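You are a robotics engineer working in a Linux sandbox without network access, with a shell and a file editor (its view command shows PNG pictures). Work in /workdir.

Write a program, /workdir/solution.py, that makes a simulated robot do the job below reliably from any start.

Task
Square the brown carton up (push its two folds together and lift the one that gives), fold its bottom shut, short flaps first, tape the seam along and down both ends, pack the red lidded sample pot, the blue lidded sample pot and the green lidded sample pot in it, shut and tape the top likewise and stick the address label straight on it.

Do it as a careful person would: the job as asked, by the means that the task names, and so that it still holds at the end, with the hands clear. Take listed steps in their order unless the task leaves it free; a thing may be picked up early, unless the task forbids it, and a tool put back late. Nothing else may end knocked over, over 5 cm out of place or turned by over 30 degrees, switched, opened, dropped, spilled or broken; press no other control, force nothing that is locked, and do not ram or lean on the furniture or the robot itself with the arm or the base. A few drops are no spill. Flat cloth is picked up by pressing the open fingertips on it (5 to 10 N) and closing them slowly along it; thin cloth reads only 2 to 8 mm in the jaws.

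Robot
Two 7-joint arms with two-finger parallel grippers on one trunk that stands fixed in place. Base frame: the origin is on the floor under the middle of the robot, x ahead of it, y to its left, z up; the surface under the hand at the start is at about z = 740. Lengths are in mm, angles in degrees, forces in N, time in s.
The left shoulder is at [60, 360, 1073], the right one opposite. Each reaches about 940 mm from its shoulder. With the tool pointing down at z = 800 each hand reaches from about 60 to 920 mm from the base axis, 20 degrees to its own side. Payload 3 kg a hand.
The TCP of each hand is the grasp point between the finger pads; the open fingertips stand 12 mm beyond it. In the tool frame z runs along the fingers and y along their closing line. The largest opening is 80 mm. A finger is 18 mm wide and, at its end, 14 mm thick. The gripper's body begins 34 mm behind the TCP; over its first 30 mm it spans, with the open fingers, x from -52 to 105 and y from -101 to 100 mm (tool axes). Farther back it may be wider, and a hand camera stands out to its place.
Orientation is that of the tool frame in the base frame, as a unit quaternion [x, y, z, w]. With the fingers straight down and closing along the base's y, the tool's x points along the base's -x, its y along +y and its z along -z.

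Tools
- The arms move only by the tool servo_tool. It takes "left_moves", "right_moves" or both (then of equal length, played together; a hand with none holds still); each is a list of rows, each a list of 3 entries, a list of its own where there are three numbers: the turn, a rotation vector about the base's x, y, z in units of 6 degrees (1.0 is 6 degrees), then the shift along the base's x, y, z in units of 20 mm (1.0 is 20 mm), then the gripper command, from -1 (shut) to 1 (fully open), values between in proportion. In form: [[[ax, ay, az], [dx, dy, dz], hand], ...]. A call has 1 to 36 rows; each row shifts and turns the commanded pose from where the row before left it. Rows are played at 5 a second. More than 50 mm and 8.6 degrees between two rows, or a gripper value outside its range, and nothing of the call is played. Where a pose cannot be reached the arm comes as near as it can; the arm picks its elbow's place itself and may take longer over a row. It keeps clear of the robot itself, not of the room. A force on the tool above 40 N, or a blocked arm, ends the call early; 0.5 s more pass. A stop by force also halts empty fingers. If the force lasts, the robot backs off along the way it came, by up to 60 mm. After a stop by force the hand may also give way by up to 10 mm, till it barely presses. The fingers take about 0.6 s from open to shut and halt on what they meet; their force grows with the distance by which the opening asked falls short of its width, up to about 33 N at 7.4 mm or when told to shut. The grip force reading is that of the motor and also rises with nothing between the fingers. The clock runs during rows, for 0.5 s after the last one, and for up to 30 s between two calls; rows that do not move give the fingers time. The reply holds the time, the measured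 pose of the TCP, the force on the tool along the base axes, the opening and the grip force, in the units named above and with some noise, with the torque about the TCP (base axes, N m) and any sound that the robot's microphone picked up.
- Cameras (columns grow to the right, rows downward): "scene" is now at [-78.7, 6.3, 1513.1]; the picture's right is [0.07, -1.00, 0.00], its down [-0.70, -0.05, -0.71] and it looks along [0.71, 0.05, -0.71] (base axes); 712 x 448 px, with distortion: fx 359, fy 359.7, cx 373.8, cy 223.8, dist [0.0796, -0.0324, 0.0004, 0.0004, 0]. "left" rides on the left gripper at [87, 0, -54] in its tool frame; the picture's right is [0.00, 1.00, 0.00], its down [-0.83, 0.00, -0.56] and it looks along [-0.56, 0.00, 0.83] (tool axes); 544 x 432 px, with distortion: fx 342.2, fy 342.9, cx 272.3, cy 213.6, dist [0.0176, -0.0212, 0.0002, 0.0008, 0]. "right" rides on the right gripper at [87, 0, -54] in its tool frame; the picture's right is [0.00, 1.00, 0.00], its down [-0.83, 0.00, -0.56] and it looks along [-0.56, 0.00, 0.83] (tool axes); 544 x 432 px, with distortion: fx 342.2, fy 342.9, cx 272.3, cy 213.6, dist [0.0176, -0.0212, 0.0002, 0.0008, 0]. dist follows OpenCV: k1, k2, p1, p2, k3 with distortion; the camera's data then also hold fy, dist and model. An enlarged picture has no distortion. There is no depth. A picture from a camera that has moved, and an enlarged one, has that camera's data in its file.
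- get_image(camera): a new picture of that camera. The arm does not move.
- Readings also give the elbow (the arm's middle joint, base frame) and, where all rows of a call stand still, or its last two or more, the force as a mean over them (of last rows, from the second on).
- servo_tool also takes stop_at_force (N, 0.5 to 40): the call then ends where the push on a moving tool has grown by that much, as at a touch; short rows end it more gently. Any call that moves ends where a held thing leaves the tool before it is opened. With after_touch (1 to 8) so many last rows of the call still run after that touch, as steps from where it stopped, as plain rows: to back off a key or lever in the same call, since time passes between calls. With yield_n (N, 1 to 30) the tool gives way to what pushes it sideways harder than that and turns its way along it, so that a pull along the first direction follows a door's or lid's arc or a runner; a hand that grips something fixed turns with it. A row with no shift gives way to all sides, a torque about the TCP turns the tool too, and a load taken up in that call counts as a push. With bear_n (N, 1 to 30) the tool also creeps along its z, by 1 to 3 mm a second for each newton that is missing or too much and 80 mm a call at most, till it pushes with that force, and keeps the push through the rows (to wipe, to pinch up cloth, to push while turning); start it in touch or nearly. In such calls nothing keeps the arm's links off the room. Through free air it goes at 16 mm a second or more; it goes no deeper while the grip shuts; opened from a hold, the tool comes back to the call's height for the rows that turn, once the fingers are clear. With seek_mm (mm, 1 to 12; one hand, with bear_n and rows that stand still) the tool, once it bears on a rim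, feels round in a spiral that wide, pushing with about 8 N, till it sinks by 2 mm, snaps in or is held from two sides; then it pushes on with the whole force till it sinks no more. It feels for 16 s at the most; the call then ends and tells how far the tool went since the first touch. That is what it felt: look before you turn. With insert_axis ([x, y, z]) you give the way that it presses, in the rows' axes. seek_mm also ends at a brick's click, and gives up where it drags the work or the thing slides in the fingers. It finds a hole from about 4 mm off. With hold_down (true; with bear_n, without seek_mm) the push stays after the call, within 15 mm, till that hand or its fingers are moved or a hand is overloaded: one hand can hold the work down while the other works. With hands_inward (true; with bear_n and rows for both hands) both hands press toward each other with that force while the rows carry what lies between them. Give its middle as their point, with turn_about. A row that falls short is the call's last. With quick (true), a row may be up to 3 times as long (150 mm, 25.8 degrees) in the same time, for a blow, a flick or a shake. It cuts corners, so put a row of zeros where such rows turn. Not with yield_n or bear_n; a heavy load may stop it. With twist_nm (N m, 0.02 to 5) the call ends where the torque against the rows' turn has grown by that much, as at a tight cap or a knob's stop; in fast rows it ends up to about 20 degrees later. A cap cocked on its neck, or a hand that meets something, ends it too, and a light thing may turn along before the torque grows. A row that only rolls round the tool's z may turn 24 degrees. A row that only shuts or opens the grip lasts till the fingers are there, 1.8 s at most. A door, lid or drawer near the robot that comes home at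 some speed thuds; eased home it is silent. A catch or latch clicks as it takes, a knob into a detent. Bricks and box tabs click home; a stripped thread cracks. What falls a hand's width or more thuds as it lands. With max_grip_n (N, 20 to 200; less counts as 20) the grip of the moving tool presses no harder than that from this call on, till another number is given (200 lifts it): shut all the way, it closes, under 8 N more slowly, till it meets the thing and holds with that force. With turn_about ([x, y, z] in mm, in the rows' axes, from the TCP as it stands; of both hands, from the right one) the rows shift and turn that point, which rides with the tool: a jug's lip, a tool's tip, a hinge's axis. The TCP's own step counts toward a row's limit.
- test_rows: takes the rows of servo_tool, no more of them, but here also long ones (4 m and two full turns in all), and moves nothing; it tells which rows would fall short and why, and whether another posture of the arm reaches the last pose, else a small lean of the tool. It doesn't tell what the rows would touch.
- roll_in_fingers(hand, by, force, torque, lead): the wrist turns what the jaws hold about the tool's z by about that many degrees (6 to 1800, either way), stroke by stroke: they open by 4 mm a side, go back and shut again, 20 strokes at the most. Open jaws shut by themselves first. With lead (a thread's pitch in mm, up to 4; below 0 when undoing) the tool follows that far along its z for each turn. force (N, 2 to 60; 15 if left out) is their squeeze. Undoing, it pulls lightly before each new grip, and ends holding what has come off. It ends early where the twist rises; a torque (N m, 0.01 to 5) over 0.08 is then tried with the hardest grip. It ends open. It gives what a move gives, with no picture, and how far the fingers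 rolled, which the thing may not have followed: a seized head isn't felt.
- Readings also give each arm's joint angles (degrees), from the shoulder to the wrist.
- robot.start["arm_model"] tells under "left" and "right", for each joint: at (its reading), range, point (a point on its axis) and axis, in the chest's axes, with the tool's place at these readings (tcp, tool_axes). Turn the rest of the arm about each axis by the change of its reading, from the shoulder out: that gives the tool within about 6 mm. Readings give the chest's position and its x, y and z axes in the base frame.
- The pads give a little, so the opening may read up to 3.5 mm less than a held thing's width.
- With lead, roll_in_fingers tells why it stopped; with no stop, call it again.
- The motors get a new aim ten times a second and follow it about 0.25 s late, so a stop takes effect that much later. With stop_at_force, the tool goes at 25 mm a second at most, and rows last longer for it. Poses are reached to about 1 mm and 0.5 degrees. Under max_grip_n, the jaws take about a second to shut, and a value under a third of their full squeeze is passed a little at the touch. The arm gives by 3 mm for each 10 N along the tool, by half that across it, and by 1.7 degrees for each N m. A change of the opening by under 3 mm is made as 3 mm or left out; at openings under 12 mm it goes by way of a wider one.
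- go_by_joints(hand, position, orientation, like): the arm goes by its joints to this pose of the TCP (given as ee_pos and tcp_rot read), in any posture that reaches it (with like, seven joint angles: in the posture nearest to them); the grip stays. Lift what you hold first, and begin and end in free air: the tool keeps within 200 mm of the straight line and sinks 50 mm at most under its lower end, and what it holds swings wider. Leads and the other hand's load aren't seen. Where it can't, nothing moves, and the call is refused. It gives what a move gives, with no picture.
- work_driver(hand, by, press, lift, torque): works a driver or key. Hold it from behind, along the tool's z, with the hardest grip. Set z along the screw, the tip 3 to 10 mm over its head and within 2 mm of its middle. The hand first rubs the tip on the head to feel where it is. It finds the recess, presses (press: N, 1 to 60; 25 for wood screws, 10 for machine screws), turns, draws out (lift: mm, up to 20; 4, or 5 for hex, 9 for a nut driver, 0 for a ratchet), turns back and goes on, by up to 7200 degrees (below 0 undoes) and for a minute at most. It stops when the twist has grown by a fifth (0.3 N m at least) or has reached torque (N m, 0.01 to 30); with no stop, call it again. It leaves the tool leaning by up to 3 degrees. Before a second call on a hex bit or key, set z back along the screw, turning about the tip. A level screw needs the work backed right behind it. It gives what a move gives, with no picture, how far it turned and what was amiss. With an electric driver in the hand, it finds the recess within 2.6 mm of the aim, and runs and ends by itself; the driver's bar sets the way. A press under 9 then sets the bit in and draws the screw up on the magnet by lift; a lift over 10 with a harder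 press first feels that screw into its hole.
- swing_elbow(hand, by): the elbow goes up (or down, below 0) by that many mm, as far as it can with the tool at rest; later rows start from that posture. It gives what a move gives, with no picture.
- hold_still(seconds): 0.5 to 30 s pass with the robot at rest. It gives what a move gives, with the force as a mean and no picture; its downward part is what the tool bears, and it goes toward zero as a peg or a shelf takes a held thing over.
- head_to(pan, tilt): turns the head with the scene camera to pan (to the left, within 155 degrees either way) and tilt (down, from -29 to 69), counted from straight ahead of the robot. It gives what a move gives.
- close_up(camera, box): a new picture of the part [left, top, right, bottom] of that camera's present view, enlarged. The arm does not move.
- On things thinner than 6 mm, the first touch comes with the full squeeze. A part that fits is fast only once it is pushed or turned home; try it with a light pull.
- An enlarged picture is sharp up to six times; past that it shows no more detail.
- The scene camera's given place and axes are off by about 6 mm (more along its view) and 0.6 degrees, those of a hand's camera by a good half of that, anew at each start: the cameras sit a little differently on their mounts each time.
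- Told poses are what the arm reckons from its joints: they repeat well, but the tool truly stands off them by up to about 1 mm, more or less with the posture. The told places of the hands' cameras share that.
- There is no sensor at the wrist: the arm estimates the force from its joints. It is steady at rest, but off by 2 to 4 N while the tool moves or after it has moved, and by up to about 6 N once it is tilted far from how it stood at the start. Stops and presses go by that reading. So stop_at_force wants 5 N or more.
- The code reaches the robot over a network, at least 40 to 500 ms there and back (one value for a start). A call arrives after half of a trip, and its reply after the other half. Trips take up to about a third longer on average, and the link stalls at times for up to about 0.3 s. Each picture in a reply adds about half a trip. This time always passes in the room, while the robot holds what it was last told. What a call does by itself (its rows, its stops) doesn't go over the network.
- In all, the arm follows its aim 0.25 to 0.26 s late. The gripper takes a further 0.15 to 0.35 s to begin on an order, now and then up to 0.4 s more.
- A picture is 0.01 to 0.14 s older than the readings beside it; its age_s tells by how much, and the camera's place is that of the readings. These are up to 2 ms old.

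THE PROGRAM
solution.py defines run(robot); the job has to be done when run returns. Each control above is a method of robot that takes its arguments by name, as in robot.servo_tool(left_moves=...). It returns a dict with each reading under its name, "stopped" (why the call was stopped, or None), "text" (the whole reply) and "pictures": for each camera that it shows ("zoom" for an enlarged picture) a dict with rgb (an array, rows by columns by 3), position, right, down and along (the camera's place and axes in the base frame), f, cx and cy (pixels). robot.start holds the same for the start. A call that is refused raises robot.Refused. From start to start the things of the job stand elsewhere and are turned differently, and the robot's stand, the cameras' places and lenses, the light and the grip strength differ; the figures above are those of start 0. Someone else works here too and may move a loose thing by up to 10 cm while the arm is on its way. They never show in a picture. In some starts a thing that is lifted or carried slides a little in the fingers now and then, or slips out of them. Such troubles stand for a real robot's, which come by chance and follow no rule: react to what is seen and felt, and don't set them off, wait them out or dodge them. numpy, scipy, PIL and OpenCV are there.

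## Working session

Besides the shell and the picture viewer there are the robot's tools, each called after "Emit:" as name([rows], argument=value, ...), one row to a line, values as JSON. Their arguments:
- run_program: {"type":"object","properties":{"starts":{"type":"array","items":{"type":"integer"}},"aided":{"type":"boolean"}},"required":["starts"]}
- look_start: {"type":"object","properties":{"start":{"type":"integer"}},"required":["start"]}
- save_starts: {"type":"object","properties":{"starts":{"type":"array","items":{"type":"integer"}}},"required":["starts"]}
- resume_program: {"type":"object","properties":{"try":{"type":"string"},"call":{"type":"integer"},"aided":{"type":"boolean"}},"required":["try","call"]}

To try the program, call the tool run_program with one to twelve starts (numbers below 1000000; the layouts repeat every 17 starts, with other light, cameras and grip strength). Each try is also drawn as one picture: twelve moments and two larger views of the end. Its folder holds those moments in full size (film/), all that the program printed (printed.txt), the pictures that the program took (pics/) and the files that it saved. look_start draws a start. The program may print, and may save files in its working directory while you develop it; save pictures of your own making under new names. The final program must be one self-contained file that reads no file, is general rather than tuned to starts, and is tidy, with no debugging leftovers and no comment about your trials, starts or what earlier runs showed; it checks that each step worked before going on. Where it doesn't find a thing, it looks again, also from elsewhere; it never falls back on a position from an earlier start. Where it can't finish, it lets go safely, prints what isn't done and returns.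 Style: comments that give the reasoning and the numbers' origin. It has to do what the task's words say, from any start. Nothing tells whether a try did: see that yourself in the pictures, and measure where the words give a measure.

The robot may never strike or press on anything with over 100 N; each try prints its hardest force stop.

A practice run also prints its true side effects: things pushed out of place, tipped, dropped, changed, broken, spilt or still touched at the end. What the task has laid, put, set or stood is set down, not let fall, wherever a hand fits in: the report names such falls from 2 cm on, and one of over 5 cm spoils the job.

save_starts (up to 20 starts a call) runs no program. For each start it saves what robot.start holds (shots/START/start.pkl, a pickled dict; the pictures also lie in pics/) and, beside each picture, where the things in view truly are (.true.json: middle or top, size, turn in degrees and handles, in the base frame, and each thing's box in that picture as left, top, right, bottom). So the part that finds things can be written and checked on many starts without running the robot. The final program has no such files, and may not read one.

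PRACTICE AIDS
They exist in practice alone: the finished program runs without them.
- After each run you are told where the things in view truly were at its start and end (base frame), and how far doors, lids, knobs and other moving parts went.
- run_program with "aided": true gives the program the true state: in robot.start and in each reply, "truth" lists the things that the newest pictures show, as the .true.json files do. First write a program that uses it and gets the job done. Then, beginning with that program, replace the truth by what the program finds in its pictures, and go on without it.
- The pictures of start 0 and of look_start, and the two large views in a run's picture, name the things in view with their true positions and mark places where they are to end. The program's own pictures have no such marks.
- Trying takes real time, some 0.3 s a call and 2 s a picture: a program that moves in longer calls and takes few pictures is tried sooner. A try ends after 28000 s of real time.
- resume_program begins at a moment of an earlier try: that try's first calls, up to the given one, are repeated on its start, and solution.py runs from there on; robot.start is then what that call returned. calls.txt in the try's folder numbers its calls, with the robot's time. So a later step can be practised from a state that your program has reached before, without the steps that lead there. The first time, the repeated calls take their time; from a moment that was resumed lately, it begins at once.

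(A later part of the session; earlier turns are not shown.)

```bash
cd /workdir; sed -n 1,400p src/c_job.py
```

```text
# --------------------------------------------------------------------------------------------- job

PARK = {'left': Pose(vec(560, 380, 1080), DOWN, 80.0), 'right': Pose(vec(560, -330, 1080), DOWN, 80.0)}

# Where the work is done, ahead of the robot: near enough for the gun to reach round the far end, and so
# near the table's edge that the hands stay clear of the leaflet behind and can get low at the near end.
SQUARING_X, STATION_X, FINAL_X = 575.0, 605.0, 660.0

# Places (x, y) in the carton, then heading and tilt of the pot as it is set down and the lean of the
# fingers on it: chosen so that the wide gripper clears the walls, the open flaps and the earlier pots.
POT_SLOTS = {'red': (42, -38, -17.5, -22, 20), 'blue': (51, 17, 33, -20.5, 16), 'green': (-48, 0, -28, 17, 19)}
CARTON_FLOOR = TABLE + 7.5

# The gun is held near its centre of mass, 58 mm ahead of the middle of its handle.
GUN_GRIP = 58.0
ROLLER = vec(234.8 - GUN_GRIP, -33.1, 2.5)        # from there, in the gun's axes

ALL_SHUT = dict.fromkeys(FLAPS, SHUT)


def view_pose(target, heading, tilt, distance):
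    """The pose whose camera looks at the target along a heading, tilt degrees off the vertical. The part
    of the picture that the fingers leave free is centred 27 degrees off the tool's axis."""
    R = rot(Z, heading) @ rot(Y, 27 - tilt) @ DOWN
    return Pose(target - R @ (CAMERA_AT + distance * vec(-sind(27), 0, cosd(27))), R, 80.0)


class Job:
    """Every step starts from what was last seen and ends with a check, so a failed one can be done again."""

    def __init__(self, robot):
        self.arms = Arms(robot)
        self.eyes = Eyes(self.arms)
        self.carton = self.expected = self.board = self.feeder = None
        self.loose = {}             # the gun and the pots that are not packed yet, by name
        self.station = None         # where the squared carton is worked on
        self.release = None         # how to put down what the hands carry just now

    def plan(self):
        return [('find the things', self.survey),
                ('square the carton', self.square),
                ('stand the carton bottom up', self.stand_up),
                ('fold the short bottom flaps', self.fold_bottom_ends),
                ('turn the seam toward the robot', self.turn_lengthwise),
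                ('shut and tape the bottom', self.seal),
                ('turn the carton over', self.turn_over),
                ('open the top flaps', self.splay),
                ('pack the pots', self.pack),
                ('fold the short top flaps', self.fold_top_ends),
                ('shut and tape the top', self.seal),
                ('stick the label on', self.stick_label),
                ('push the carton back from the edge', self.push_back)]

    def attempt(self, step, tries=3):
        for left in reversed(range(tries)):
            try:
                return step()
            except (Failed, self.arms.robot.Refused) as trouble:
                self.let_go()
                require(left, trouble)
                print(f'Trying again: {trouble}.')
                if self.station:
                    self.look(self.expected)

    def let_go(self):
        """Puts down what is carried and takes both hands clear."""
        release, self.release = self.release, None
        if release:
            release()
        self.park()

    # ---- getting about and looking

    def park(self, *hands):
        """Takes hands up and out to their own sides, and only there turns them back."""
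        arms, hands = self.arms, hands or tuple(SIDE)
        paths = {}
        for hand in hands:
            p = arms.aim[hand].p
            up = vec(min(p[0], 720), p[1] + 30 * SIDE[hand], max(p[2], 1050))
            out = vec(PARK[hand].p[0], (up[1] + PARK[hand].p[1]) / 2, max(up[2], 1080))
            paths[hand] = [Pose(up), Pose(out), PARK[hand]]
        arms.move(**paths)
        for hand in hands:
            # The elbow creeps sideways during long moves; raised again, it leaves the wrist its range.
            if abs(arms.read[hand + '_joint angles'][2]) > 30:
                arms.call('swing_elbow', hand=hand, by=300)
            if np.linalg.norm(arms.place(hand) - arms.aim[hand].p) > 2.5:
                arms.adopt(hand)

    def look(self, expected, hands=tuple(SIDE), flaps=()):
        """Finds the carton, either as expected or still as it was, and the named flaps at any angle."""
        eyes, target, views = self.eyes, expected.middle(), []
        self.expected = expected
        for heading, tilt in ((55, 40), (105, 38), (25, 35)):
            self.arms.move(**{hand: view_pose(target, -heading * SIDE[hand], tilt, 410) for hand in hands})
            views += eyes.take(hands, None if views else target)
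            if len(views) < 3:      # one hand has to look from two sides to tell a shift from a shear
                continue
            guesses = [expected, self.carton]
            carton = eyes.find(guesses, views) or eyes.find(guesses, views, 144, 48)
            if carton:
                if carton.rests_on in CREASE_Z:
                    carton = replace(carton, **{name: flap_angle(carton, name, views) for name in flaps})
                (self.carton,), _ = eyes.refine([carton], views, learn=len(hands) == 2)
                return self.carton
        raise Failed('the carton is not to be seen')

    def others(self, thing):
        return [solid for other in (self.carton, *self.loose.values()) if other.name != thing.name
                for solid in other.solids()]

    def seek(self, thing, hand):
        """Finds a thing that is not where it was: it may have been moved by 100 mm, or have dropped."""
        target = thing.frame(BOARD_TOP + 30).origin
        self.park(hand)
        for heading, tilt in ((0, 15), (60, 25), (-40, 25)):
            self.arms.move(**{hand: view_pose(target, -heading * SIDE[hand], tilt, 400)})
            seen = self.eyes.find([thing], self.eyes.take([hand], target, 300), 168, 48, self.others(thing))
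            if seen:
                return seen if isinstance(seen, Feeder) else replace(seen, foot=BOARD_TOP if self.board.bears(seen) else TABLE)
        raise Failed(f'the {thing.name} is not to be seen')

    def approach(self, hand, thing, poses):
        """Takes the hand along poses(thing) and looks from each, since someone may move the thing while
        the arm is on its way. It is measured from all but the last, which is too near to show it whole."""
        for _ in range(4):
            *far, _ = poses(thing)
            for stage in range(len(far)):
                self.arms.move(**{hand: poses(thing)[stage]})
                seen = self.eyes.find([thing], self.eyes.take([hand]), fixed=self.others(thing))
                if not seen:
                    break
                thing = seen
            else:
                self.arms.move(**{hand: poses(thing)[-1]}, step=25)
                if self.eyes.still_there(thing, self.eyes.take([hand]), self.others(thing)):
                    return thing
            thing = self.seek(thing, hand)
        raise Failed(f'the {thing.name} does not stay in its place')

    def pick(self, name, grip_of, width, lift):
        """Lifts the gun or a pot with the right hand, again if it slips out. Returns the grip's pose."""
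        arms = self.arms
        for _ in range(4):
            thing = self.loose[name] = self.approach(
                'right', self.loose[name], lambda thing: [shifted(grip_of(thing), up * Z) for up in (130, 38)])
            grip = grip_of(thing)
            if not arms.move(right=grip, step=5, stop_at_force=15, may_stop=True):
                arms.move(right=Pose(gap=0))
                if abs(arms.gap('right') - width) < 3:
                    arms.move(right=Pose(grip.p + lift * Z), step=20, may_stop=True)
                    if abs(arms.gap('right') - width) < 3:
                        return grip
            print(f'Trying again: the {name} is not in the hand.')
            arms.move(right=Pose(gap=grip.gap))
            arms.move(right=Pose(grip.p + lift * Z))
        raise Failed(f'the {name} cannot be picked up')

    def put_back(self, grip, lift):
        """Sets what the right hand carries down where it was taken, by touch."""
        arms, held = self.arms, grip._replace(gap=None)
        self.release = None
        arms.move(right=[shifted(held, lift * Z), shifted(held, 30 * Z)])
        arms.move(right=shifted(held, -5 * Z), step=4, stop_at_force=6, may_stop=True)
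        arms.move(right=Pose(gap=grip.gap))
        arms.move(right=shifted(grip, 150 * Z), step=20)

    def top_frame(self):
        """Level with the upper long creases, x ahead and y to the left along the carton's sides."""
        carton = self.carton
        return Frame((carton.x, carton.y, CREASE_Z[carton.rests_on]), nearest(carton.yaw, 0, 90))

    def survey(self):
        """Finds everything on the table. Fitting the large things to views from many sides also tells how
        the cameras sit on their mounts, which the small things and all later looks depend on."""
        arms, eyes = self.arms, self.eyes
        table, reach = vec(700, 0, TABLE + 20), (204, 564)

        def everywhere(guess, views):
            seen = eyes.find([guess], views, reach, 54)
            require(seen, f'the {guess.name} is not to be seen')
            return seen

        arms.call('head_to', pan=0, tilt=45)
        self.park()
        if self.carton:     # a second try: from elsewhere
            arms.move(**{hand: view_pose(table + side * 280 * Y, -30 * side, 25, 420) for hand, side in SIDE.items()})
        self.carton = Carton(*table[:2], -90, 'side', FLAT)
        overview = eyes.take(SIDE, table, 480)
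        large = [search(guess, overview, reach, 54)[0] for guess in (self.carton, Board(*table[:2]), Feeder(*table[:2]))]
        large, _ = eyes.refine(large, overview, blurs=(8, 8, 6, 6, 4, 4, 3, 3))
        middle, views = large[0].middle(), list(overview)
        middle[:2] = np.clip(middle[:2], (550, -150), (780, 200))
        for heading, tilt, distance, aside in ((0, 27, 330, 150), (50, 40, 420, 0), (95, 35, 380, 0)):
            arms.move(**{hand: view_pose(middle + side * aside * Y, -heading * side, tilt, distance)
                         for hand, side in SIDE.items()})
            views += eyes.take(SIDE)
        views += eyes.take((), middle)
        blurs = (8, 6, 5, 4, 3, 3, 2, 2, 1.5, 1.5, 1, 1, 1)
        large, shares = eyes.refine(large, views, blurs=blurs)
        for thing, share in zip(large, shares):
            require(share > 0.25, f'the {thing.name} is not to be seen')
        (self.carton, self.board, self.feeder), _ = eyes.refine(large, views, blurs=blurs, learn=True)
        for guess in (Gun(*table[:2]), *(Pot(*table[:2], colour=colour) for colour in POT_SLOTS)):
            self.loose[guess.name] = everywhere(guess, overview)
        # The station leaves the open flaps room beside the board. If that puts it far to the left, the
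        # carton is turned toward the right shoulder, so that the gun still reaches its far end.
        y = self.board_edge() + 190
        self.station = Thing(STATION_X, y, -np.clip((y + 30) / 10, 0, 12))
        self.expected = self.carton

    def board_edge(self):
        """The y of the board's left edge, beside the place of work."""
        board = self.board
        return board.y + 115 / cosd(board.yaw) + (SQUARING_X - board.x) * np.tan(np.radians(board.yaw))

    # ---- squaring

    def square(self):
        if self.carton.shear < 20:
            self.slide_flat()
            self.push_folds()
            require(self.carton.shear > 20, 'the carton stayed flat')
        if self.carton.shear < 70:
            self.overfold()
            require(self.carton.shear > 70, 'the carton sprang back')

    def slide_flat(self):
        """Drags the flat carton straight, with just a finger's room between its right fold and the board."""
        arms, start = self.arms, self.carton
        goal = replace(start, x=SQUARING_X, y=self.board_edge() + 29 + FLAT_RIGHT, yaw=-90.0, shear=FLAT)

        def press(side, part, height):
            # The two layers are 7 and 8 mm thick under the hands, so a height of 4 presses with about 8 N.
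            x, y, yaw = (getattr(start, name) * (1 - part) + getattr(goal, name) * part for name in ('x', 'y', 'yaw'))
            along = -60 if side > 0 else 200
            return Frame((x, y, TABLE), yaw).tips((along, 0, height + (side < 0)), down(side * X), 0)

        arms.both(press, [(0, 200), (0, 25)])
        arms.both(press, [(0, 4)], step=5)
        require(self.eyes.still_there(start, self.eyes.take(SIDE, start.middle())), 'the carton was moved')
        arms.both(press, [(1, 4)], step=8, turn=2)
        arms.both(press, [(1, 40), (1, 250)])
        require(self.look(goal).apart(goal) < 15, 'the carton did not slide to its place')

    def push_folds(self):
        """Pushes the two folds together and lifts the right one, which gives, along its arc. The left fold
        lies on the table; it follows to the right, which keeps the rising wall's hands off the feeder."""
        arms, frame = self.arms, self.carton.frame()
        near, gap, top, firm = -28, 16, 84, 33.0

        def slide(angle):
            return np.interp(angle, [20, 55, top], [0, 36, 50])

        def squeeze(angle):
            # Only friction lifts the fold: it needs a hard push at first and less as the walls gain leverage.
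            return np.interp(angle, [2, 6, 11, 20, 32, 47], [depth, depth, 12, 8.5, 5.5, 2])

        def left(angle, off=0.0, up=0.0):
            lean = np.interp(angle, [45, top], [0, 28])
            z = 0.5 + 2 * FINGER * sind(lean)
            x = FLAT_LEFT + squeeze(angle) + slide(angle) - CARD * sind(angle)
            x += z / np.tan(np.radians(max(angle, 40))) * (angle > 30)
            return frame.tips((x - off, near, z + up), rot(Y, -lean) @ down(-X), gap, x=-FINGER)

        def right(angle, off=0.0, up=0.0):
            x = FLAT_RIGHT - squeeze(angle) + slide(angle) + WIDTH * (cosd(angle) - 1) + CARD * sind(angle)
            z = 1.2 + WIDTH * (sind(angle) - sind(FLAT))
            return frame.tips((x + off, near, z + up), down(-X), gap, x=FINGER)

        def push():
            return (arms.force('right') - arms.force('left')) @ frame.R[:, 0] / 2

        def sweep(angles):
            arms.move(left=[left(a) for a in angles], right=[right(a) for a in angles])

        depth = -6.0
        arms.move(left=[left(FLAT, 0, 250), left(FLAT, 0, 20)], right=[right(FLAT, 0, 250), right(FLAT, 0, 20)])
        arms.move(left=left(FLAT), right=right(FLAT), step=5)
        free, depth = push(), 10.0
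        for _ in range(3):
            arms.move(left=left(FLAT), right=right(FLAT), step=3)
            missing = firm - (push() - free)
            if missing < 1.5:
                break
            depth += min(missing / 2.4, 6)      # the arms give by about 2.4 N a millimetre
        sweep(np.r_[steps(FLAT, 11, 0.7)[1:], steps(11, 41, 2.5)[1:]])
        self.expected = replace(self.carton, y=self.carton.y - 46, shear=34.0)
        require(push() - free < 17, 'the carton stayed flat')
        sweep(steps(41, top, 3)[1:])
        # The stiff folds spring back to about a third of the way; the right hand lets them down gently.
        arms.move(right=[right(a, slide(top) - slide(a) + (top - a) * 0.15) for a in steps(top - 4, 34, 4)])
        arms.move(left=left(top, 2, 15), right=right(34, 50, 25), step=10)
        arms.move(left=left(top, 2, 250), right=right(34, 50, 180))
        self.look(self.expected)

    def overfold(self):
        """Folds the carton well past square, so that it springs back to square. The right hand holds its
        raised corner between both fingers and presses it down, so the carton shears instead of tipping."""
        arms, frame, rest = self.arms, self.carton.frame(), self.carton.shear
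        firm_at, top = 85, 136
        travel = max(0, self.carton.y - self.board_edge() - 154)      # to the right, for room to fold over

        def slide(angle):
            return np.interp(angle, [rest, max(66, rest + 5)], [0, travel]) - LENGTH / 2

        def backstop(angle, off=0.0, up=0.0):
            lean = np.interp(angle, [40, 72], [0, 35])
            z = np.interp(angle, [40, 72], [4, 16]) + 2 * FINGER * sind(lean)
            x = slide(angle) + (z - CARD) / np.tan(np.radians(angle)) - CARD / sind(angle) + 1.5
            x -= off + 1.2 * max(0, angle - 87)
            return frame.tips((x, -28, z + up), rot(Y, -lean) @ down(-X), 16, x=-FINGER)

        def corner(angle, press, off=0.0):
            # One fingertip lies on the upper wall and the other 25 mm down the side wall.
            tilt = np.degrees(np.arcsin((CARD + 25 * sind(angle) + CARD * cosd(angle)) / 80))
            x = LENGTH + WIDTH * cosd(angle) + CARD * sind(angle)
            z = CARD + WIDTH * sind(angle) - CARD * cosd(angle)
            x -= min(25 * cosd(angle), 25 * sind(angle) * np.tan(np.radians(tilt))) + 4
            z -= 25 * sind(angle) + press
            return frame.tips((x + slide(angle) + off, 0, z), rot(Y, tilt) @ down(-Y), 80, y=-40)

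        def press(angle):
            return np.interp(angle, [94, 108, 125], [depth, 0.7 * depth, 3])

        arms.move(left=backstop(rest, 12, 250), right=corner(rest, -150, 12))
        arms.move(left=backstop(rest, 12, 40), right=corner(rest, -40, 12))
        arms.move(left=backstop(rest, 12), right=corner(rest, -3, 12), step=12)
        self.expected = replace(self.carton, y=self.carton.y - travel + 6, shear=80.0)
        free, depth = arms.force('right')[2], 5.0
        angles = steps(rest, firm_at, 3)
        arms.move(left=[backstop(a) for a in angles],
                  right=[corner(a, np.interp(a, [60, firm_at], [-4, 0])) for a in angles])
        for _ in range(3):      # 22 N on top gives the table enough grip once the left hand has to leave
            arms.move(right=corner(firm_at, depth), step=1.5)
            missing = 22 - (arms.force('right')[2] - free)
            if missing < 2.5:
                break
            depth += min(missing / 2.6, 5)
        angles = steps(firm_at, 100, 1.5)
        arms.move(left=[backstop(a) for a in angles], right=[corner(a, press(a)) for a in angles])
        arms.move(left=[backstop(100, 25, 10), backstop(100, 50, 260)], step=20)
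        arms.move(right=[corner(a, press(a)) for a in steps(100, top, 2)])
        arms.move(right=[corner(a, 0) for a in steps(top, 90, 3.5)])
        arms.move(right=corner(90, -30, 15), step=8)
        arms.move(right=corner(90, -130, 80))
        self.look(self.expected)

    # ---- turning the carton about

    def tumble(self, start, goal, half, offset, pitch, lift, sag=0.0):
        """Clamps the carton between both hands and sets it down a quarter turn forward. Start and goal are
        (x, y, z, yaw) of its middle; the fingertips press half mm from there, at offset (x, z)."""
        arms = self.arms

        def clamp(side, part, out, up=0.0, across=0.0):
            x, y, _, yaw = vec(*start) * (1 - part) + vec(*goal) * part
            z = np.interp(part, [0, .15, .4, .7, 1], [start[2], start[2] + 50, lift, lift, goal[2] + 25])
            pitched = rot(Y, np.interp(part, [.08, .92], [0, 90]))
            at = pitched @ vec(offset[0], 0, offset[1]) + vec(0, side * (half + out) + across, up)
            R = pitched @ rot(Y, pitch) @ leaning(side, 50, -side * Y)
            return Frame((x, y, z), yaw).tips(at, R, 50, x=FINGER)

        def set_down():
            drop = max(arms.aim['left'].p[2] - TABLE - 60, 0)
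            arms.move(**{hand: shifted(arms.aim[hand], -drop * Z) for hand in SIDE}, stop_at_force=8, may_stop=True)
            arms.move(**{hand: shifted(arms.aim[hand], side * 25 * Y) for hand, side in SIDE.items()}, step=8)

        arms.both(clamp, [(0, 70, 170, sag), (0, 35, 60, sag)])
        arms.both(clamp, [(0, 15, 0, sag)], step=20)
        arms.both(clamp, [(0, -4)], step=4)         # about 8 N a side
        self.release = set_down
        arms.both(clamp, [(part, -4) for part in steps(0, 1, 1 / 24)[1:]])
        arms.both(clamp, [(1, -4, -25), (1, 10, -25)], step=5)
        self.release = None
        arms.both(clamp, [(1, 20, 40), (1, 70, 160)])

    def stand_up(self):
        carton, station = self.carton, self.station
        if carton.rests_on == 'side':
            self.expected = Carton(station.x, station.y, 90.0, 'flaps')
            # What is left of the shear has moved the upper walls aside; the clamp pushes them back.
            self.tumble((carton.x, carton.y, TABLE + WIDTH / 2 + CARD, carton.yaw + 90),
                        (station.x, station.y, TABLE + FLAP + LONG_CREASE, 0),
                        LENGTH / 2 + CARD, (0, 20), -45, 905, sag=-90 / np.tan(np.radians(carton.shear)))
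            require(self.look(self.expected).rests_on == 'flaps', 'the carton did not stand up')

    def turn_lengthwise(self):
        """Turns the carton on the table by a standing long flap."""
        arms, station = self.arms, self.station
        start = vec(self.carton.x, self.carton.y, nearest(self.carton.yaw - 90, 45, 180))
        goal = vec(station.x, station.y, station.yaw + 90)

        def hold(part, gap, up=0.0):
            x, y, yaw = start * (1 - part) + goal * part
            return Frame((x, y, CREASE_Z['flaps']), yaw).tips((-HALF_W, 0, 45 + up), down(Y), gap)

        self.expected = replace(self.carton, x=station.x, y=station.y, yaw=station.yaw,
```

```bash
cd /workdir; sed -n 400,800p src/c_job.py
```

```text
        self.expected = replace(self.carton, x=station.x, y=station.y, yaw=station.yaw,
                                shear=self.carton.shear, far=SHUT, near=SHUT, left=0.0, right=0.0)
        self.park('left')
        arms.move(right=[hold(0, 40, 110), hold(0, 40, 40)])
        arms.move(right=hold(0, 40), step=15)
        self.release = lambda: arms.move(right=Pose(gap=40))
        arms.move(right=Pose(gap=0))
        arms.move(right=[hold(part, 0) for part in steps(0, 1, 0.05)])
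        self.release = None
        arms.move(right=Pose(gap=40))
        arms.move(right=hold(1, 40, 90), step=20)
        require(self.look(self.expected).apart(station) < 20, 'the carton did not turn')

    def turn_over(self):
        station, half = self.station, WIDTH / 2 + CARD
        end_z = TABLE + LENGTH / 2 + CARD
        if self.carton.rests_on == 'flaps':
            carton = self.carton
            self.expected = Carton(station.x + 45, station.y, 0.0, 'end', **ALL_SHUT)
            self.tumble((carton.x, carton.y, CREASE_Z['flaps'] - LONG_CREASE, carton.yaw),
                        (station.x + 45, station.y, end_z, 0), half, (0, 0), -45, 925)
            self.look(self.expected)
        if self.carton.rests_on == 'end':
            carton = self.carton
            self.expected = Carton(station.x, station.y, station.yaw, 'bottom')
            self.tumble((carton.x, carton.y, end_z, carton.yaw),
                        (station.x, station.y, CREASE_Z['bottom'] - LONG_CREASE, station.yaw), half, (-30, 35), -55, 925)
            self.look(self.expected)
        require(self.carton.rests_on == 'bottom', 'the carton did not turn over')

    # ---- flaps

    def fold_bottom_ends(self):
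        """Folds both short flaps in and on into the empty carton, so far that they spring back to level.
        The carton stands crosswise: each hand pushes with its inner finger."""
        arms, frame = self.arms, self.top_frame()
        crease = SHORT_CREASE - LONG_CREASE

        def pose(side, inward, z):
            return frame.tips((-8, side * (HALF_L - inward), crease + z), DOWN, 80)

        arms.both(pose, [(-110, 140), (-75, 45)])
        arms.both(pose, [(41 * sind(a) - 55, 41 * cosd(a) + 1) for a in steps(0, 88, 8)])
        arms.both(pose, [(-14, -22), (-24, -41), (-38, -42)], step=5)
        arms.both(pose, [(-24, -41), (-14, -22), (-16, 10), (-25, 95)], step=12)
        arms.both(pose, [(-70, 150)])
        carton = self.look(replace(self.carton, far=SHUT, near=SHUT), flaps=('far', 'near'))
        require(min(carton.far, carton.near) > 70, 'a short flap stayed up')
        self.carton = replace(carton, far=SHUT, near=SHUT)

    @staticmethod
    def end_pose(frame, side, length, z, gap, lean):
        """The left hand at the far end or the right one at the near end, its inner pad at that length."""
        return frame.tips((side * (length + gap / 2), 0, z), leaning(side, lean, -side * Y), gap)

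    def splay(self):
        """Bends all four top flaps far outward, so that they stay out of the gripper's way. Opposite flaps
        are pushed together, which keeps the light carton in its place."""
        arms, frame = self.arms, self.top_frame()
        crease = SHORT_CREASE - LONG_CREASE

        def long(side, angle, off=0.0, up=0.0):
            y = HALF_W + 52 * sind(angle) - CARD / 2 * cosd(angle)
            z = 52 * cosd(angle) + CARD / 2 * sind(angle)
            corner = np.interp(angle, [125, 155], [-FINGER, FINGER])
            return frame.tips((0, side * (y + off), z + up), leaning(side, 50, -side * Y), 50, x=corner)

        def short(side, length, z):
            return self.end_pose(frame, side, length, z + FINGER * sind(20), 44, 20)

        self.expected = replace(self.carton, far=-54.0, near=-54.0, left=-64.0, right=-64.0)
        arms.both(long, [(0, 60, 110), (0, 20, 70), (0, -18, 30)])
        arms.both(long, [(0, -20, 0)], step=10)
        arms.both(long, steps(0, 126, 6))
        arms.both(long, list(steps(120, 40, 10)) + [(30, 30, 50)])
        arms.both(short, [(93, 150), (93, 85)])
        arms.both(short, [(93, 36)], step=12)
        arms.both(short, [(HALF_L + 38 * sind(a) - CARD / 2 * cosd(a), crease + 38 * cosd(a) + CARD / 2 * sind(a))
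                          for a in steps(0, 90, 9)])
        arms.both(short, [(139, -16)], step=5)
        arms.both(short, [(139, 0), (130, 35), (115, 130)], step=15)
        self.park()
        carton = self.look(self.expected, flaps=FLAPS)
        require(max(getattr(carton, name) for name in FLAPS) < -40, 'a top flap stayed up')

    def fold_top_ends(self):
        """Brings the short flaps up by their rims and folds them in, as deep as the pots allow."""
        arms, frame = self.arms, self.top_frame()
        crease, start = SHORT_CREASE - LONG_CREASE, min(self.carton.far, self.carton.near, 0)

        def pose(side, length, z, lean=12):
            # The jaws open as the flap folds, which keeps the two grippers' bodies apart.
            gap = np.clip(2 * (102 - length), 0, 80)
            return self.end_pose(frame, side, length + THICK, z + FINGER * sind(lean), gap, lean)

        def rim(side, angle, off=0.0, up=0.0):
            return pose(side, HALF_L - FLAP * sind(angle) + 3 + off, crease + FLAP * cosd(angle) - 15 + up,
                        np.interp(angle, [-50, 0], [28, 15]))

        self.expected = replace(self.carton, far=69.0, near=69.0)
        arms.move(**{hand: shifted(rim(side, start, -20, 130), side * 130 * Y) for hand, side in SIDE.items()})
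        arms.both(rim, [(start, -10, 90), (start, 8, 35)])
        arms.both(rim, [(start, 8)], step=15)
        arms.both(rim, steps(start, 0, 5))
        arms.both(pose, [(HALF_L - 40 * sind(a), crease + np.interp(a, [0, 45], [54, 40]) * cosd(a) + 1)
                         for a in steps(0, 88, 6)])
        arms.both(pose, [(62, crease - 27)], step=5)
        arms.both(pose, [(62, 10), (62, 110)], step=12)
        self.park()
        carton = self.look(self.expected, flaps=('far', 'near'))
        require(min(carton.far, carton.near) > 50, 'a short flap stayed up')

    def long_flap(self, side, angle, along, off=0.0, up=0.0):
        """The pose that holds a long flap at an angle. A flap that leans out is pushed by its rim. From
        upright on, the fingertips roll on one spot of its face, since sliding would drag the carton."""
        lean = np.interp(angle, [-25, 20, 70], [0, 40, 50])
        on_rim = np.interp(angle, [-20, 0], [1, 0])
        corner = np.interp(angle + lean, [85, 95], [-FINGER, FINGER])
        reach = np.interp(angle, [-20, 0, 20], [FLAP, 56, 51 - corner])
        y = HALF_W - reach * sind(angle) + CARD / 2 * cosd(angle)
        z = reach * cosd(angle) + CARD / 2 * sind(angle) - 15 * on_rim
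        return self.top_frame().tips((along, side * (y + off), z + up), leaning(side, lean, side * Y), 36, x=corner)

    def shut_together(self):
        """Folds both long flaps at once near the far end, where a short flap lies under the fingers."""
        arms, start = self.arms, min(self.carton.left, self.carton.right)

        def pose(side, angle, off=0.0, up=0.0):
            return self.long_flap(side, angle, 62, off, up)

        arms.both(pose, [(start, 70, 130), (start, 30, 30)])
        arms.both(pose, [(start, 15 * cosd(start), 15 * sind(start))], step=15)
        arms.both(pose, steps(start, SHUT, 5))
        arms.move(right=pose(-1, SHUT, 0, -5), left=pose(1, SHUT), step=5)
        return 62

    def shut_in_turn(self):
        """The short top flaps spring half open: the right hand keeps both down till the left flap covers them."""
        arms, frame, left = self.arms, self.top_frame(), self.carton.left

        def keep(z, y=-48):
            return frame.tips((0, y, z + SHORT_CREASE - LONG_CREASE + CARD / 2), leaning(-1, 12, -Y), 80, x=FINGER)

        def flap(side, angle, off=0.0, up=0.0):
            return self.long_flap(side, angle, -30 if side > 0 else 62, off, up)

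        arms.move(left=flap(1, left, 50, 190), right=keep(200, -130))
        arms.move(left=flap(1, left, 10, 40), right=keep(60))
        arms.move(left=flap(1, left, 10), right=keep(-4), step=6)
        arms.move(left=[flap(1, a) for a in steps(left, SHUT, 5)] + [flap(1, SHUT, 0, -6)])
        arms.move(right=[keep(30, -58), keep(120, -110)], step=20)
        carton = self.look(replace(self.carton, far=SHUT, near=SHUT, left=SHUT), ['right'], ['right'])
        arms.move(right=[flap(-1, carton.right, 30, 150), flap(-1, carton.right, 10, 50)])
        arms.move(right=flap(-1, carton.right, 10), step=15)
        arms.move(right=[flap(-1, a) for a in steps(carton.right, SHUT, 5)] + [flap(-1, SHUT, 0, -5)])
        return -30

    def hold_seam(self, along):
        """The left hand leaves its flap and takes over both at the near end, which frees the right hand."""
        arms = self.arms

        def pose(y, z, gap):
            return self.top_frame().tips((-70, y, z + CARD / 2), rot(Y, -30) @ DOWN, gap, x=FINGER)

        arms.move(left=[self.long_flap(1, a, along) for a in (70, 50, 30)] + [self.long_flap(1, 20, along, 40, 70)])
        self.look(replace(self.carton, **{**ALL_SHUT, 'left': 40.0}), ['left'], ['left'])
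        arms.move(left=[shifted(pose(150, 190, 80), 30 * X), pose(35, 110, 80)])
        arms.move(left=pose(35, 58, 80), step=20)
        arms.move(left=[pose(5, 38, 80), pose(0, 22, 60), pose(0, 5, 50), pose(0, -8, 50)], step=6)
        arms.move(right=self.long_flap(-1, SHUT, 62, 40, 60), step=15)
        arms.nudge('right', vec(-30, -80, 80))
        carton = self.look(replace(self.carton, **ALL_SHUT), ['right'], ['left', 'right'])
        require(min(carton.left, carton.right) > 70, 'a long flap stayed open')

    def hold_side(self):
        """The left hand moves out of the gun's way, onto the left flap beside the tape."""
        arms, frame, start = self.arms, self.top_frame(), self.arms.aim['left']

        def pose(off, z):
            return frame.tips((0, 52 + off, z + CARD / 2), leaning(1, 45, Y), 80, x=FINGER)

        arms.move(left=shifted(start, 40 * Z), step=10)
        arms.move(left=[shifted(start, vec(0, 160, 80)), pose(70, 50), pose(0, 12)])
        arms.move(left=pose(0, -8), step=6)

    # ---- tape

    def seal(self):
        self.hold_seam(self.shut_in_turn() if self.carton.right < -20 else self.shut_together())
        self.tape()
        carton = self.look(replace(self.carton, **ALL_SHUT), flaps=('left', 'right'))
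        require(min(carton.left, carton.right) > 70, 'the tape does not hold the flaps')
        self.carton = replace(carton, **ALL_SHUT)

    def tape(self):
        """Rolls the tape up the far wall, along the seam and down the near wall, where tipping the gun cuts it."""
        arms, frame = self.arms, self.top_frame()

        def grip_of(gun):
            rest = gun.frame(gun.foot + HANDLE_HEIGHT - 2)
            return Pose(rest.point(GUN_GRIP, 0, 0), rest.R @ DOWN, 44)

        def pose(x, z, lean):
            """The roller's axle at x and z from the middle of the seam, the handle leaning toward the robot."""
            gun = frame.R @ rot(-Y, lean) @ np.column_stack([-Z, X, -Y])
            return Pose(frame.point(x, 0, z + CARD / 2) - gun @ ROLLER, gun @ DOWN)

        def roll(*points, step=5):
            arms.move(right=[pose(*point) for point in points], step=step, turn=4)

        def return_gun():
            arms.nudge('left', vec(0, 20, 40), step=15)
            self.park('left')
            here = arms.aim['right'].p
            arms.move(right=[Pose(vec(*here[:2], max(here[2], above.p[2]))), Pose(vec(min(here[0], 620), here[1] - 130, above.p[2]))])
            self.put_back(grip, 250)
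            self.park('right')

        self.park('right')
        above = pose(115, 40, -10)
        grip = self.pick('tape gun', grip_of, 21.8, 170)
        self.release = return_gun
        self.snap('gun lifted')
        arms.move(right=[Pose(vec(650, grip.p[1] + 60, above.p[2])), shifted(above, -130 * Y)])
        self.snap('gun aside')
        arms.move(right=above)
        arms.sounds.clear()
        # The roller's radius is 12.5 mm and the end walls stand at 103.5, so 110 and 9.5 press it on with
        # a few newtons. The tape runs 55 mm down each wall.
        roll((126, 10, -15), (126, -55, -15), step=20)
        roll((118, -55, -15))
        roll((110, -55, -15), step=3)
        roll((110, -35, -15))
        roll((110, -8, -15))
        roll((110, 2, -15), (108, 8, -15), (102, 12, -15), (95, 11, -15))
        roll((85, 9.5, -15), (30, 9.5, -10))
        self.snap('gun mid')
        self.hold_side()
        roll((-50, 9.5, 0), (-90, 9.5, 0), (-100, 11, 0))
        roll((-112, 13, 0), (-122, 6, 20), (-124, -10, 50))
        roll((-113, -12, 52))
        roll((-110, -30, 52))
        roll((-109, -56, 52))
        roll((-130, -50, 35), (-150, -10, 20), (-140, 50, 0), step=10)
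        self.snap('gun end')
        self.release = None
        return_gun()
        require('rip' in arms.sounds, 'no tape was heard to come off the roll')

    def snap(self, kind):
        pass

    # ---- pots

    def pack(self):
        self.park()
        for colour in POT_SLOTS:
            if f'{colour} pot' in self.loose:
                self.pack_pot(colour)
        self.park('right')
        carton = self.look(self.carton)
        views = self.eyes.take(SIDE)
        for colour in POT_SLOTS:
            pot = Pot(carton.x, carton.y, colour=colour, foot=CARTON_FLOOR)
            require(self.eyes.find([pot], views, 90, fixed=carton.solids()), f'the {colour} pot is not in the carton')

    def pack_pot(self, colour):
        """Takes a pot by its lid with leaning fingers and lowers it in tilted, till its foot is 7 mm over the
        floor: the gripper is too wide to go deeper into the carton."""
        arms, frame, name = self.arms, self.top_frame(), f'{colour} pot'
        x, y, heading, tilt, lean = POT_SLOTS[colour]
        height, drop, carry = POT_HEIGHT + TIP - 10.5, 7, 980        # the tips reach 10.5 mm down the lid
        R = leaning(1, lean, -Y)

        def grip_of(pot):
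            """Turned as little as lets the open fingers down beside the pot without touching other things."""
            at = pot.frame(pot.foot + height).origin
            tips = np.array(list(product((-13, 0, 13), (-47, -30, 30, 47), [TIP])))
            turns = sorted(range(-75, 76, 15), key=abs)
            blocked = [hidden(at + tips @ (rot(Z, turn) @ R).T, at + 9999 * Z, self.others(pot)).sum() for turn in turns]
            return Pose(at, rot(Z, turns[np.argmin(blocked)]) @ R, 58)

        arms.move(right=Pose(vec(*grip_of(self.loose[name]).p[:2], carry + 20), R))
        grip = self.pick(name, grip_of, 47, carry - BOARD_TOP - height)
        self.release = lambda: (arms.move(right=Pose(vec(*arms.aim['right'].p[:2], carry))), self.put_back(grip, 190))
        tilted = rot(Z, heading) @ rot(Y, tilt)
        foot = vec(x, y, drop + POT_RADIUS * abs(sind(tilt)))
        foot += rot(Z, heading) @ X * np.sign(tilt) * POT_RADIUS * (1 - cosd(tilt))
        at = frame.point(*(foot + tilted @ Z * height)) + (CARTON_FLOOR - frame.origin[2]) * Z
        arms.move(right=Pose(vec(*at[:2], carry), frame.R @ tilted @ R))
        self.snap('pot held')
        arms.move(right=Pose(at + 25 * Z), step=20)
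        arms.move(right=Pose(at), step=5)
        self.release = None
        arms.move(right=Pose(gap=60))
        del self.loose[name]
        arms.move(right=Pose(vec(*at[:2], carry + 10)), step=20)

    # ---- label

    def stick_label(self):
        """Pinches the label's free end, peels it up and lays it along the top, far end first. It is dabbed
        down, since wiping would drag the carton."""
        arms, top = self.arms, self.top_frame()
        across = 30

        def pinch(frame, x, y, z, pitch, gap):
            return frame.tips((x - LABEL_LENGTH / 2 + 13, y, z), rot(Y, pitch - 90) @ down(Y), gap)

        def poses(feeder):
            frame = feeder.frame(FEEDER_TOP)
            return [view_pose(frame.origin, feeder.yaw, 12, 300), view_pose(frame.origin, feeder.yaw, 12, 190),
                    [pinch(frame, -60, 0, 130, 55, 50), pinch(frame, -45, 0, 25, 32, 50)]]

        def lay(x, z, gap=0):
            return held.correct(pinch(top, x, across, z, 45, gap))

        def dab(x, y, z):
            return top.tips((x, y, z + CARD / 2), rot(Z, 40) @ leaning(-1, 30, -Y), 0, x=FINGER)

        self.park()
        self.feeder = self.approach('left', self.feeder, poses)
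        feeder = self.feeder.frame(FEEDER_TOP)
        arms.move(left=[pinch(feeder, -25, 0, 11, 32, 50), pinch(feeder, 0, 0, 11, 32, 50)], step=10)
        arms.move(left=Pose(gap=0))
        arms.move(left=pinch(feeder, 4, 0, 35, 32, 0), step=5)
        arms.move(left=pinch(feeder, 10, 0, 130, 32, 0), step=15)
        # In the fingers it points along them and droops by about 7 degrees.
        held = Held(0, 0, 0, self.feeder.label(), pinch(feeder, 0, 0, 0, -7, 0))
        arms.move(left=lay(8, 120), right=view_pose(top.point(-10, across, 80), 150, 35, 260), step=25)
        held = self.eyes.in_hand(replace(held, hand=arms.aim['left']), self.eyes.take(['right']))
        require(held, 'the label is not in the hand')
        arms.move(left=lay(8, 70), right=dab(80, -110, 120), step=15)
        arms.move(left=[lay(8, 36), lay(4, 25), lay(1, 19)], step=5)
        arms.move(right=dab(38, 12, 25), step=25)
        arms.move(right=dab(38, 12, -4), step=5)
        arms.move(left=[lay(0, 20, 10)] * 3 + [lay(-16, 22, 10), lay(-30, 30, 10)], step=4)
        arms.move(left=lay(-60, 90, 10), step=20)
        self.park('left')
        arms.move(right=dab(38, 12, 12), step=8)
        arms.move(right=[dab(x, across, z) for x in (38, 12, -12, -38) for z in (12, -4, -4, -4, 12)], step=6)
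        arms.move(right=dab(0, -60, 100))
        carton = self.look(self.carton)
        guess = Label(carton.x, carton.y, carton.yaw, CREASE_Z['bottom'] + CARD / 2)
        label = self.eyes.find([guess], self.eyes.take(SIDE), 60, 30)
        require(label, 'the label is not on the carton')
        print(f'The label lies {abs(label.yaw - carton.yaw):.0f} degrees off the line of the carton.')

    def push_back(self):
        """The carton's near end juts over the table's edge; two fingers on its top slide it back."""
        arms, top, by = self.arms, self.top_frame(), FINAL_X - self.carton.x

        def pose(x, z):
            return shifted(top.tips((0, 0, z + CARD / 2), DOWN, 80), x * X)

        self.park('left')
        arms.move(right=[pose(0, 100), pose(0, 15)])
        arms.move(right=[pose(0, -3), pose(by, -3), pose(by, 15)], step=6)
        self.park()
        require(self.look(replace(self.carton, x=FINAL_X)).x > FINAL_X - 20, 'the carton did not slide')
        self.park()


def run(robot):
    job = Job(robot)
    plan = job.plan()
    for index, (_, step) in enumerate(plan):
        try:
            job.attempt(step)
        except (Failed, robot.Refused) as trouble:
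            print(f'Stopped, as {trouble}. Not done: {"; ".join(name for name, _ in plan[index:])}.')
            return
    print('Done.')
```

```bash
cd /workdir; cat src/dev.py; cat lg; cat lm; ls runs | tail -5; ls runs/061_start7 | head -40; nproc; df -h /workdir | tail -1
```

```text
# ======================= development harness =======================
import pickle, os, json, traceback, copy, dataclasses
np.set_printoptions(precision=1, suppress=True, linewidth=200)
CFG = json.load(open('/workdir/cfg.json'))
import builtins
def print(*a, **k):
    with open('log.txt', 'a') as f: builtins.print(*a, file=f)
    if not CFG.get('quiet') or str(a[0]).startswith(('FAILED', 'Not ', 'Done', 'Trying', 'Stopped', 'The label', '!')): builtins.print(*a)
ORDER = []
class Proxy:
    def __init__(s, robot, n):
        s.r, s.n, s.start, s.T, s.shots, s.Refused = robot, n, robot.start, {}, [], robot.Refused
    def __getattr__(s, name):
        if name.startswith('__'): raise AttributeError(name)
        f = getattr(s.r, name)
        def call(**k):
            n = int(CFG.get('trace', 0)); keys = [a for a in k if a.endswith('_moves')]
            if not n or name != 'servo_tool': return call1(**k)
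            line = [x.lineno for x in traceback.extract_stack() if x.name not in ('move', 'both', 'call', 'nudge', 'roll')][-1]
            if not CFG.get('l0', 0) <= line <= CFG.get('l1', 1e9): return call1(**k)
            for i in range(0, len(k[keys[0]]), n):
                r = call1(**{a: (v[i:i + n] if a in keys else v) for a, v in k.items()})
                ang = ''
                if CFG.get('pics'):
                    s.T = {}; s.close_up(camera='scene', box=[280, 130, 520, 280])
                    ang = ' '.join('%s=%.0f' % (''.join(w[0] for w in a.split()), x['now']) for a, x in sorted(s.T.items()) if 'now' in x and (abs(x['now']) > 2.5) and a != 'back wall') + ' ' + str([s.T.get('brown carton', {}).get(a) for a in ('centre', 'yaw', 'tilt')])
                print('    @%d.%d' % (line, i + n), *['%s%s F%s' % (h[0], np.round(r[h + '_ee_pos']).astype(int), np.round(r[h + '_force']).astype(int)) for h in SIDE], ang)
                if r['stopped'] or 'short by' in r['text']: break
            return r
        def call1(**k):
            r = f(**k); s.n += 1
            where = [(x.name, x.lineno) for x in traceback.extract_stack() if x.name not in ('move', 'both', 'call', 'call1', 'nudge', 'roll')][-1]
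            if r.get('stopped') and not k.get('stop_at_force') == 6: print('! STOP', s.n, where, r['stopped'][:110])
            if 'short by' in r['text']: print('! SHORT', s.n, where, [l[-120:] for l in r['text'].split('\n') if 'short by' in l], r['left_joint angles'], r['right_joint angles'])
            if r.get('truth'):
                t = r['truth']; t = t['things'] if isinstance(t, dict) else t
                s.T.update({x['name'].replace('brown carton ', ''): x for x in t})
            for cam in r.get('pictures') or {}: s.shots.append(len(ORDER)); ORDER.append(cam); pickle.dump(ORDER, open('order.pkl', 'wb'))
            if 'left_force' in r:
                for h in SIDE: s.fmax[h] = max(s.fmax[h], np.linalg.norm(r[h + '_force']))
                if CFG.get('forces') and name == 'servo_tool' and max(np.linalg.norm(r[h + '_force']) for h in SIDE) > CFG['forces']: print('    F', where, r['left_force'], r['right_force'], r['right_finger_gap'], [l for l in r['text'].split('\n') if l.startswith('heard')])
            return r
        return call
def true_carton(T, guess):
    c = T['brown carton']
    if guess.rests_on == 'side':
        w = T.get('left wall') or T.get('right wall')
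        yaw = c['yaw']
        if 'left wall' in T and 'right wall' in T:
            d = vec(*T['right wall']['centre']) - T['left wall']['centre']; yaw = np.degrees(np.arctan2(d[1], d[0]))
        return Carton(c['centre'][0], c['centre'][1], yaw, 'side', w['now'] if w else 180 - T['back wall']['now'])
    def pairs(a, b):
        out = [(vec(*T[a + ' %s flap' % e]['pivot']), vec(*T[b + ' %s flap' % e]['pivot'])) for e in ('top', 'bottom') if a + ' %s flap' % e in T and b + ' %s flap' % e in T]
        wa = 'brown carton' if a == 'front' else a + ' wall'
        if wa in T and b + ' wall' in T: out.append((vec(*T[wa]['centre']), vec(*T[b + ' wall']['centre'])))
        return np.array(out).reshape(-1, 2, 3)
    L, W = pairs('left', 'right'), pairs('front', 'back')
    if guess.rests_on == 'end':
        m = (vec(*c['centre']) + T['back wall']['centre']) / 2 if 'back wall' in T else (vec(*T['left wall']['centre']) + T['right wall']['centre']) / 2
        ax = [T[k]['axis'] for k in T if k.startswith(('left ', 'right ')) and 'flap' in k][0]
        return Carton(m[0], m[1], nearest(np.degrees(np.arctan2(ax[1], ax[0])) - 90, 0, 180), 'end', **ALL_SHUT)
    m = np.concatenate([L, W]).mean((0, 1))
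    ang = lambda d: np.degrees(np.arctan2(d[1], d[0]))
    yaw = nearest(ang((L[:, 1] - L[:, 0]).mean(0)), guess.yaw, 180) if len(L) else guess.yaw
    shear = nearest(ang((W[:, 1] - W[:, 0]).mean(0)) - yaw, 90, 180) if len(W) else guess.shear
    fl = [getattr(guess, n) for n in FLAPS]; R = rot(Z, yaw)
    for k, t in T.items():
        if 'flap' in k and t['pivot'][2] > 830:
            d = R.T @ (vec(*t['pivot']) - m)
            fl[(0 if d[0] > 0 else 1) if abs(d[0]) > abs(d[1]) else (2 if d[1] > 0 else 3)] = t['now']
    return Carton(m[0], m[1], yaw, guess.rests_on, shear, *fl)
def true_of(t, T):
    try:
        if isinstance(t, Carton): return true_carton(T, t)
        if isinstance(t, Gun): g = T['red tape gun']; return Gun(*g['handles'][0][:2], g['yaw'])
        if isinstance(t, Pot): return replace(t, x=T[t.colour + ' lidded sample pot']['centre'][0], y=T[t.colour + ' lidded sample pot']['centre'][1])
        if isinstance(t, (Label, Feeder)): l = T['address label']; return replace(t, x=l['centre'][0], y=l['centre'][1], yaw=nearest(l['yaw'] + 90, t.yaw, 180))
    except Exception: return None
def show(t):
    if t is None: return 'None'
    names = ('x', 'y', 'yaw') + ((('shear',) + (FLAPS if t.rests_on in CREASE_Z else ())) if isinstance(t, Carton) else ())
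    s = '%s %s' % (getattr(t, 'rests_on', getattr(t, 'name', 'held')), np.array([getattr(t, n) for n in names]))
    u = true_of(t, JOB[0].arms.robot.T)
    if u:
        e = np.array([getattr(t, n) - getattr(u, n) for n in names]); s += ' err %s' % e
        if abs(e[:4]).max() > 4 or abs(e).max() > 12: s += ' <<<'
    return ' '.join(s.split())
LOOKS = []; STAGE = ['']; JOB = [None]
def wrap(cls, name):
    def deco(f):
        old = getattr(cls, name); setattr(cls, name, lambda s, *a, **k: f(old, s, *a, **k))
    return deco
def caller(): return [x.name for x in traceback.extract_stack() if x.name not in ('<lambda>', '_', 'caller', 'take')][-3:]
@wrap(Eyes, 'take')
def _(old, s, *a, **k):
    r = s.arms.robot; r.shots = []; who = caller()
    if not (who[-1] in ('look', 'survey') and LOOKS and LOOKS[-1]['n'] >= r.n - 1 and LOOKS[-1]['who'] == who): r.T = {}
    v = old(s, *a, **k)
    LOOKS.append(dict(kind=k.pop('kind', who[-1]), who=who, n=r.n, stage=STAGE[0], read={k: v for k, v in s.arms.read.items() if k not in ('pictures', 'truth', 'arm_model')}, shots=r.shots, T=copy.deepcopy(r.T), mounts=s.mounts.copy(), known=s.known.copy(), carton=JOB[0].carton and JOB[0].carton.__dict__, expected=JOB[0].expected and JOB[0].expected.__dict__))
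    pickle.dump(LOOKS, open('looks.pkl', 'wb')); return v
@wrap(Eyes, 'refine')
def _(old, s, *a, **k):
    o = old(s, *a, **k); s.shares = o[1]; s.seen = o[0]; return o
@wrap(Eyes, 'find')
def _(old, s, guesses, views, reach=36, turn=12, fixed=()):
    o = old(s, guesses, views, reach, turn, fixed); t = s.seen[0]
    if not o or not isinstance(t, Carton): print('   find' if o else '! not found', caller()[-1], show(t), 'q %.2f best %.2f' % (s.shares[0], max(fitness(t.solids(), [v], 3, fixed)[0, 0] for v in views)))
    return o
@wrap(Eyes, 'still_there')
def _(old, s, *a, **k):
    o = old(s, *a, **k); print('   still' if o else '! gone', show(s.seen[0]), 'q %.2f d %.1f' % (s.shares[0], s.seen[0].apart(a[0]))); return o
@wrap(Eyes, 'in_hand')
def _(old, s, *a, **k):
    o = old(s, *a, **k); print('   in hand' if o else '! not in hand', show(s.seen[0]), 'q %.2f' % s.shares[0]); return o
@wrap(Job, 'look')
def _(old, s, *a, **k):
    o = old(s, *a, **k); t = show(o); print('!  look' if '<<<' in t else '   look', caller()[-1], t, 'q %.2f' % s.eyes.shares[0]); return o
def snap(job, kind):
    a = job.arms; job.eyes.take(['right'], a.place('right') if kind in ('gun lifted', 'gun aside') else None, 260); LOOKS[-1]['kind'] = kind
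    T = a.robot.T; R, p = a.attitude('right'), a.place('right')
    if kind.startswith('gun') and 'red tape gun' in T:
        g = T['red tape gun']; print('   ', kind, 'handle', R.T @ (vec(*g['handles'][0]) - p), 'centre', R.T @ (vec(*g['centre']) - p), a.gap('right'))
    if kind.startswith('pot'): print('   ', kind, [R.T @ (vec(*t['centre']) - p) for n, t in T.items() if 'pot' in n and t['centre'][2] > 880], a.gap('right'))
Job.snap = snap
def pack_(x):
    if dataclasses.is_dataclass(x): return ('thing', type(x).__name__, x.__dict__)
    return {k: pack_(v) for k, v in x.items()} if isinstance(x, dict) else x
def unpack_(x):
    if isinstance(x, tuple) and x and isinstance(x[0], str) and x[0] == 'thing': return globals()[x[1]](**x[2])
    return {k: unpack_(v) for k, v in x.items()} if isinstance(x, dict) else x
def run(robot):
    st = pickle.load(open(CFG['state'], 'rb')) if CFG.get('state') else None
    p = Proxy(robot, st['n'] if st else 0); p.fmax = {h: 0 for h in SIDE}
    if st and 'left_ee_pos' not in p.start: p.start = st['read']
    job = JOB[0] = Job(p)
    if st:
        job.arms.aim = {h: Pose(*v) for h, v in st['aim'].items()}
        job.__dict__.update(unpack_(st['job'])); job.eyes.mounts[:], job.eyes.known = st['eyes']
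    for i, (name, step) in enumerate(job.plan()):
        if st and i < st['i']: continue
        if i >= CFG.get('stop', 99): return
        if i:
            d = pack_({k: v for k, v in job.__dict__.items() if k not in ('arms', 'eyes', 'release')})
            pickle.dump(dict(i=i, n=p.n, job=d, aim={h: tuple(v) for h, v in job.arms.aim.items()}, read={k: v for k, v in job.arms.read.items() if k not in ('pictures', 'truth')},
                             eyes=(job.eyes.mounts, job.eyes.known)), open('state%02d.pkl' % i, 'wb'))
        STAGE[0] = name; p.fmax = {h: 0 for h in SIDE}
        print('%d %s [call %d t%.0f]' % (i, name, p.n, job.arms.read.get('time', 0)))
        try: job.attempt(step, int(CFG.get('tries', 3)))
        except Exception as e:
            print('FAILED', i, traceback.format_exc(limit=-3)[-900:] if not isinstance(e, Failed) else (e, [f.lineno for f in traceback.extract_tb(e.__traceback__)][1:]))
            p.get_image(camera='scene'); p.close_up(camera='scene', box=[280, 110, 520, 290]); return
        print('   fmax %.0f %.0f' % tuple(p.fmax.values()), job.arms.sounds or ''); job.arms.sounds.clear()
    print('Done.')
#!/bin/bash
# lg run_start from_stage [n lines]
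awk -v s="$2" '$1==s && $0 !~ /^ / {p=1} p' /workdir/runs/$1/log.txt | grep -v "   park" | sed 's/ tilt 90//; s/  */ /g' | cut -c1-${4:-200} | head -${3:-12}
#!/bin/bash
# lm cols width pattern [sed-range] : montage from the latest run
d=$(ls -d /workdir/runs/* | tail -1); rm -f /workdir/v/m.png
python3 /workdir/mont.py $1 $2 $(ls $d/pics/*.png | grep -v /000_ | grep -E "$3" | sed -n "${4:-p}")
058_start8
059_start8
060_start7
061_start1
061_start7
calls.txt
film
film.png
log.txt
looks.pkl
order.pkl
pics
printed.txt
solution.py
state01.pkl
state02.pkl
state03.pkl
state04.pkl
state05.pkl
state06.pkl
state07.pkl
state08.pkl
state09.pkl
state10.pkl
state11.pkl
state12.pkl
2
/dev/vda        252G  2.5G   79G   4% /
```

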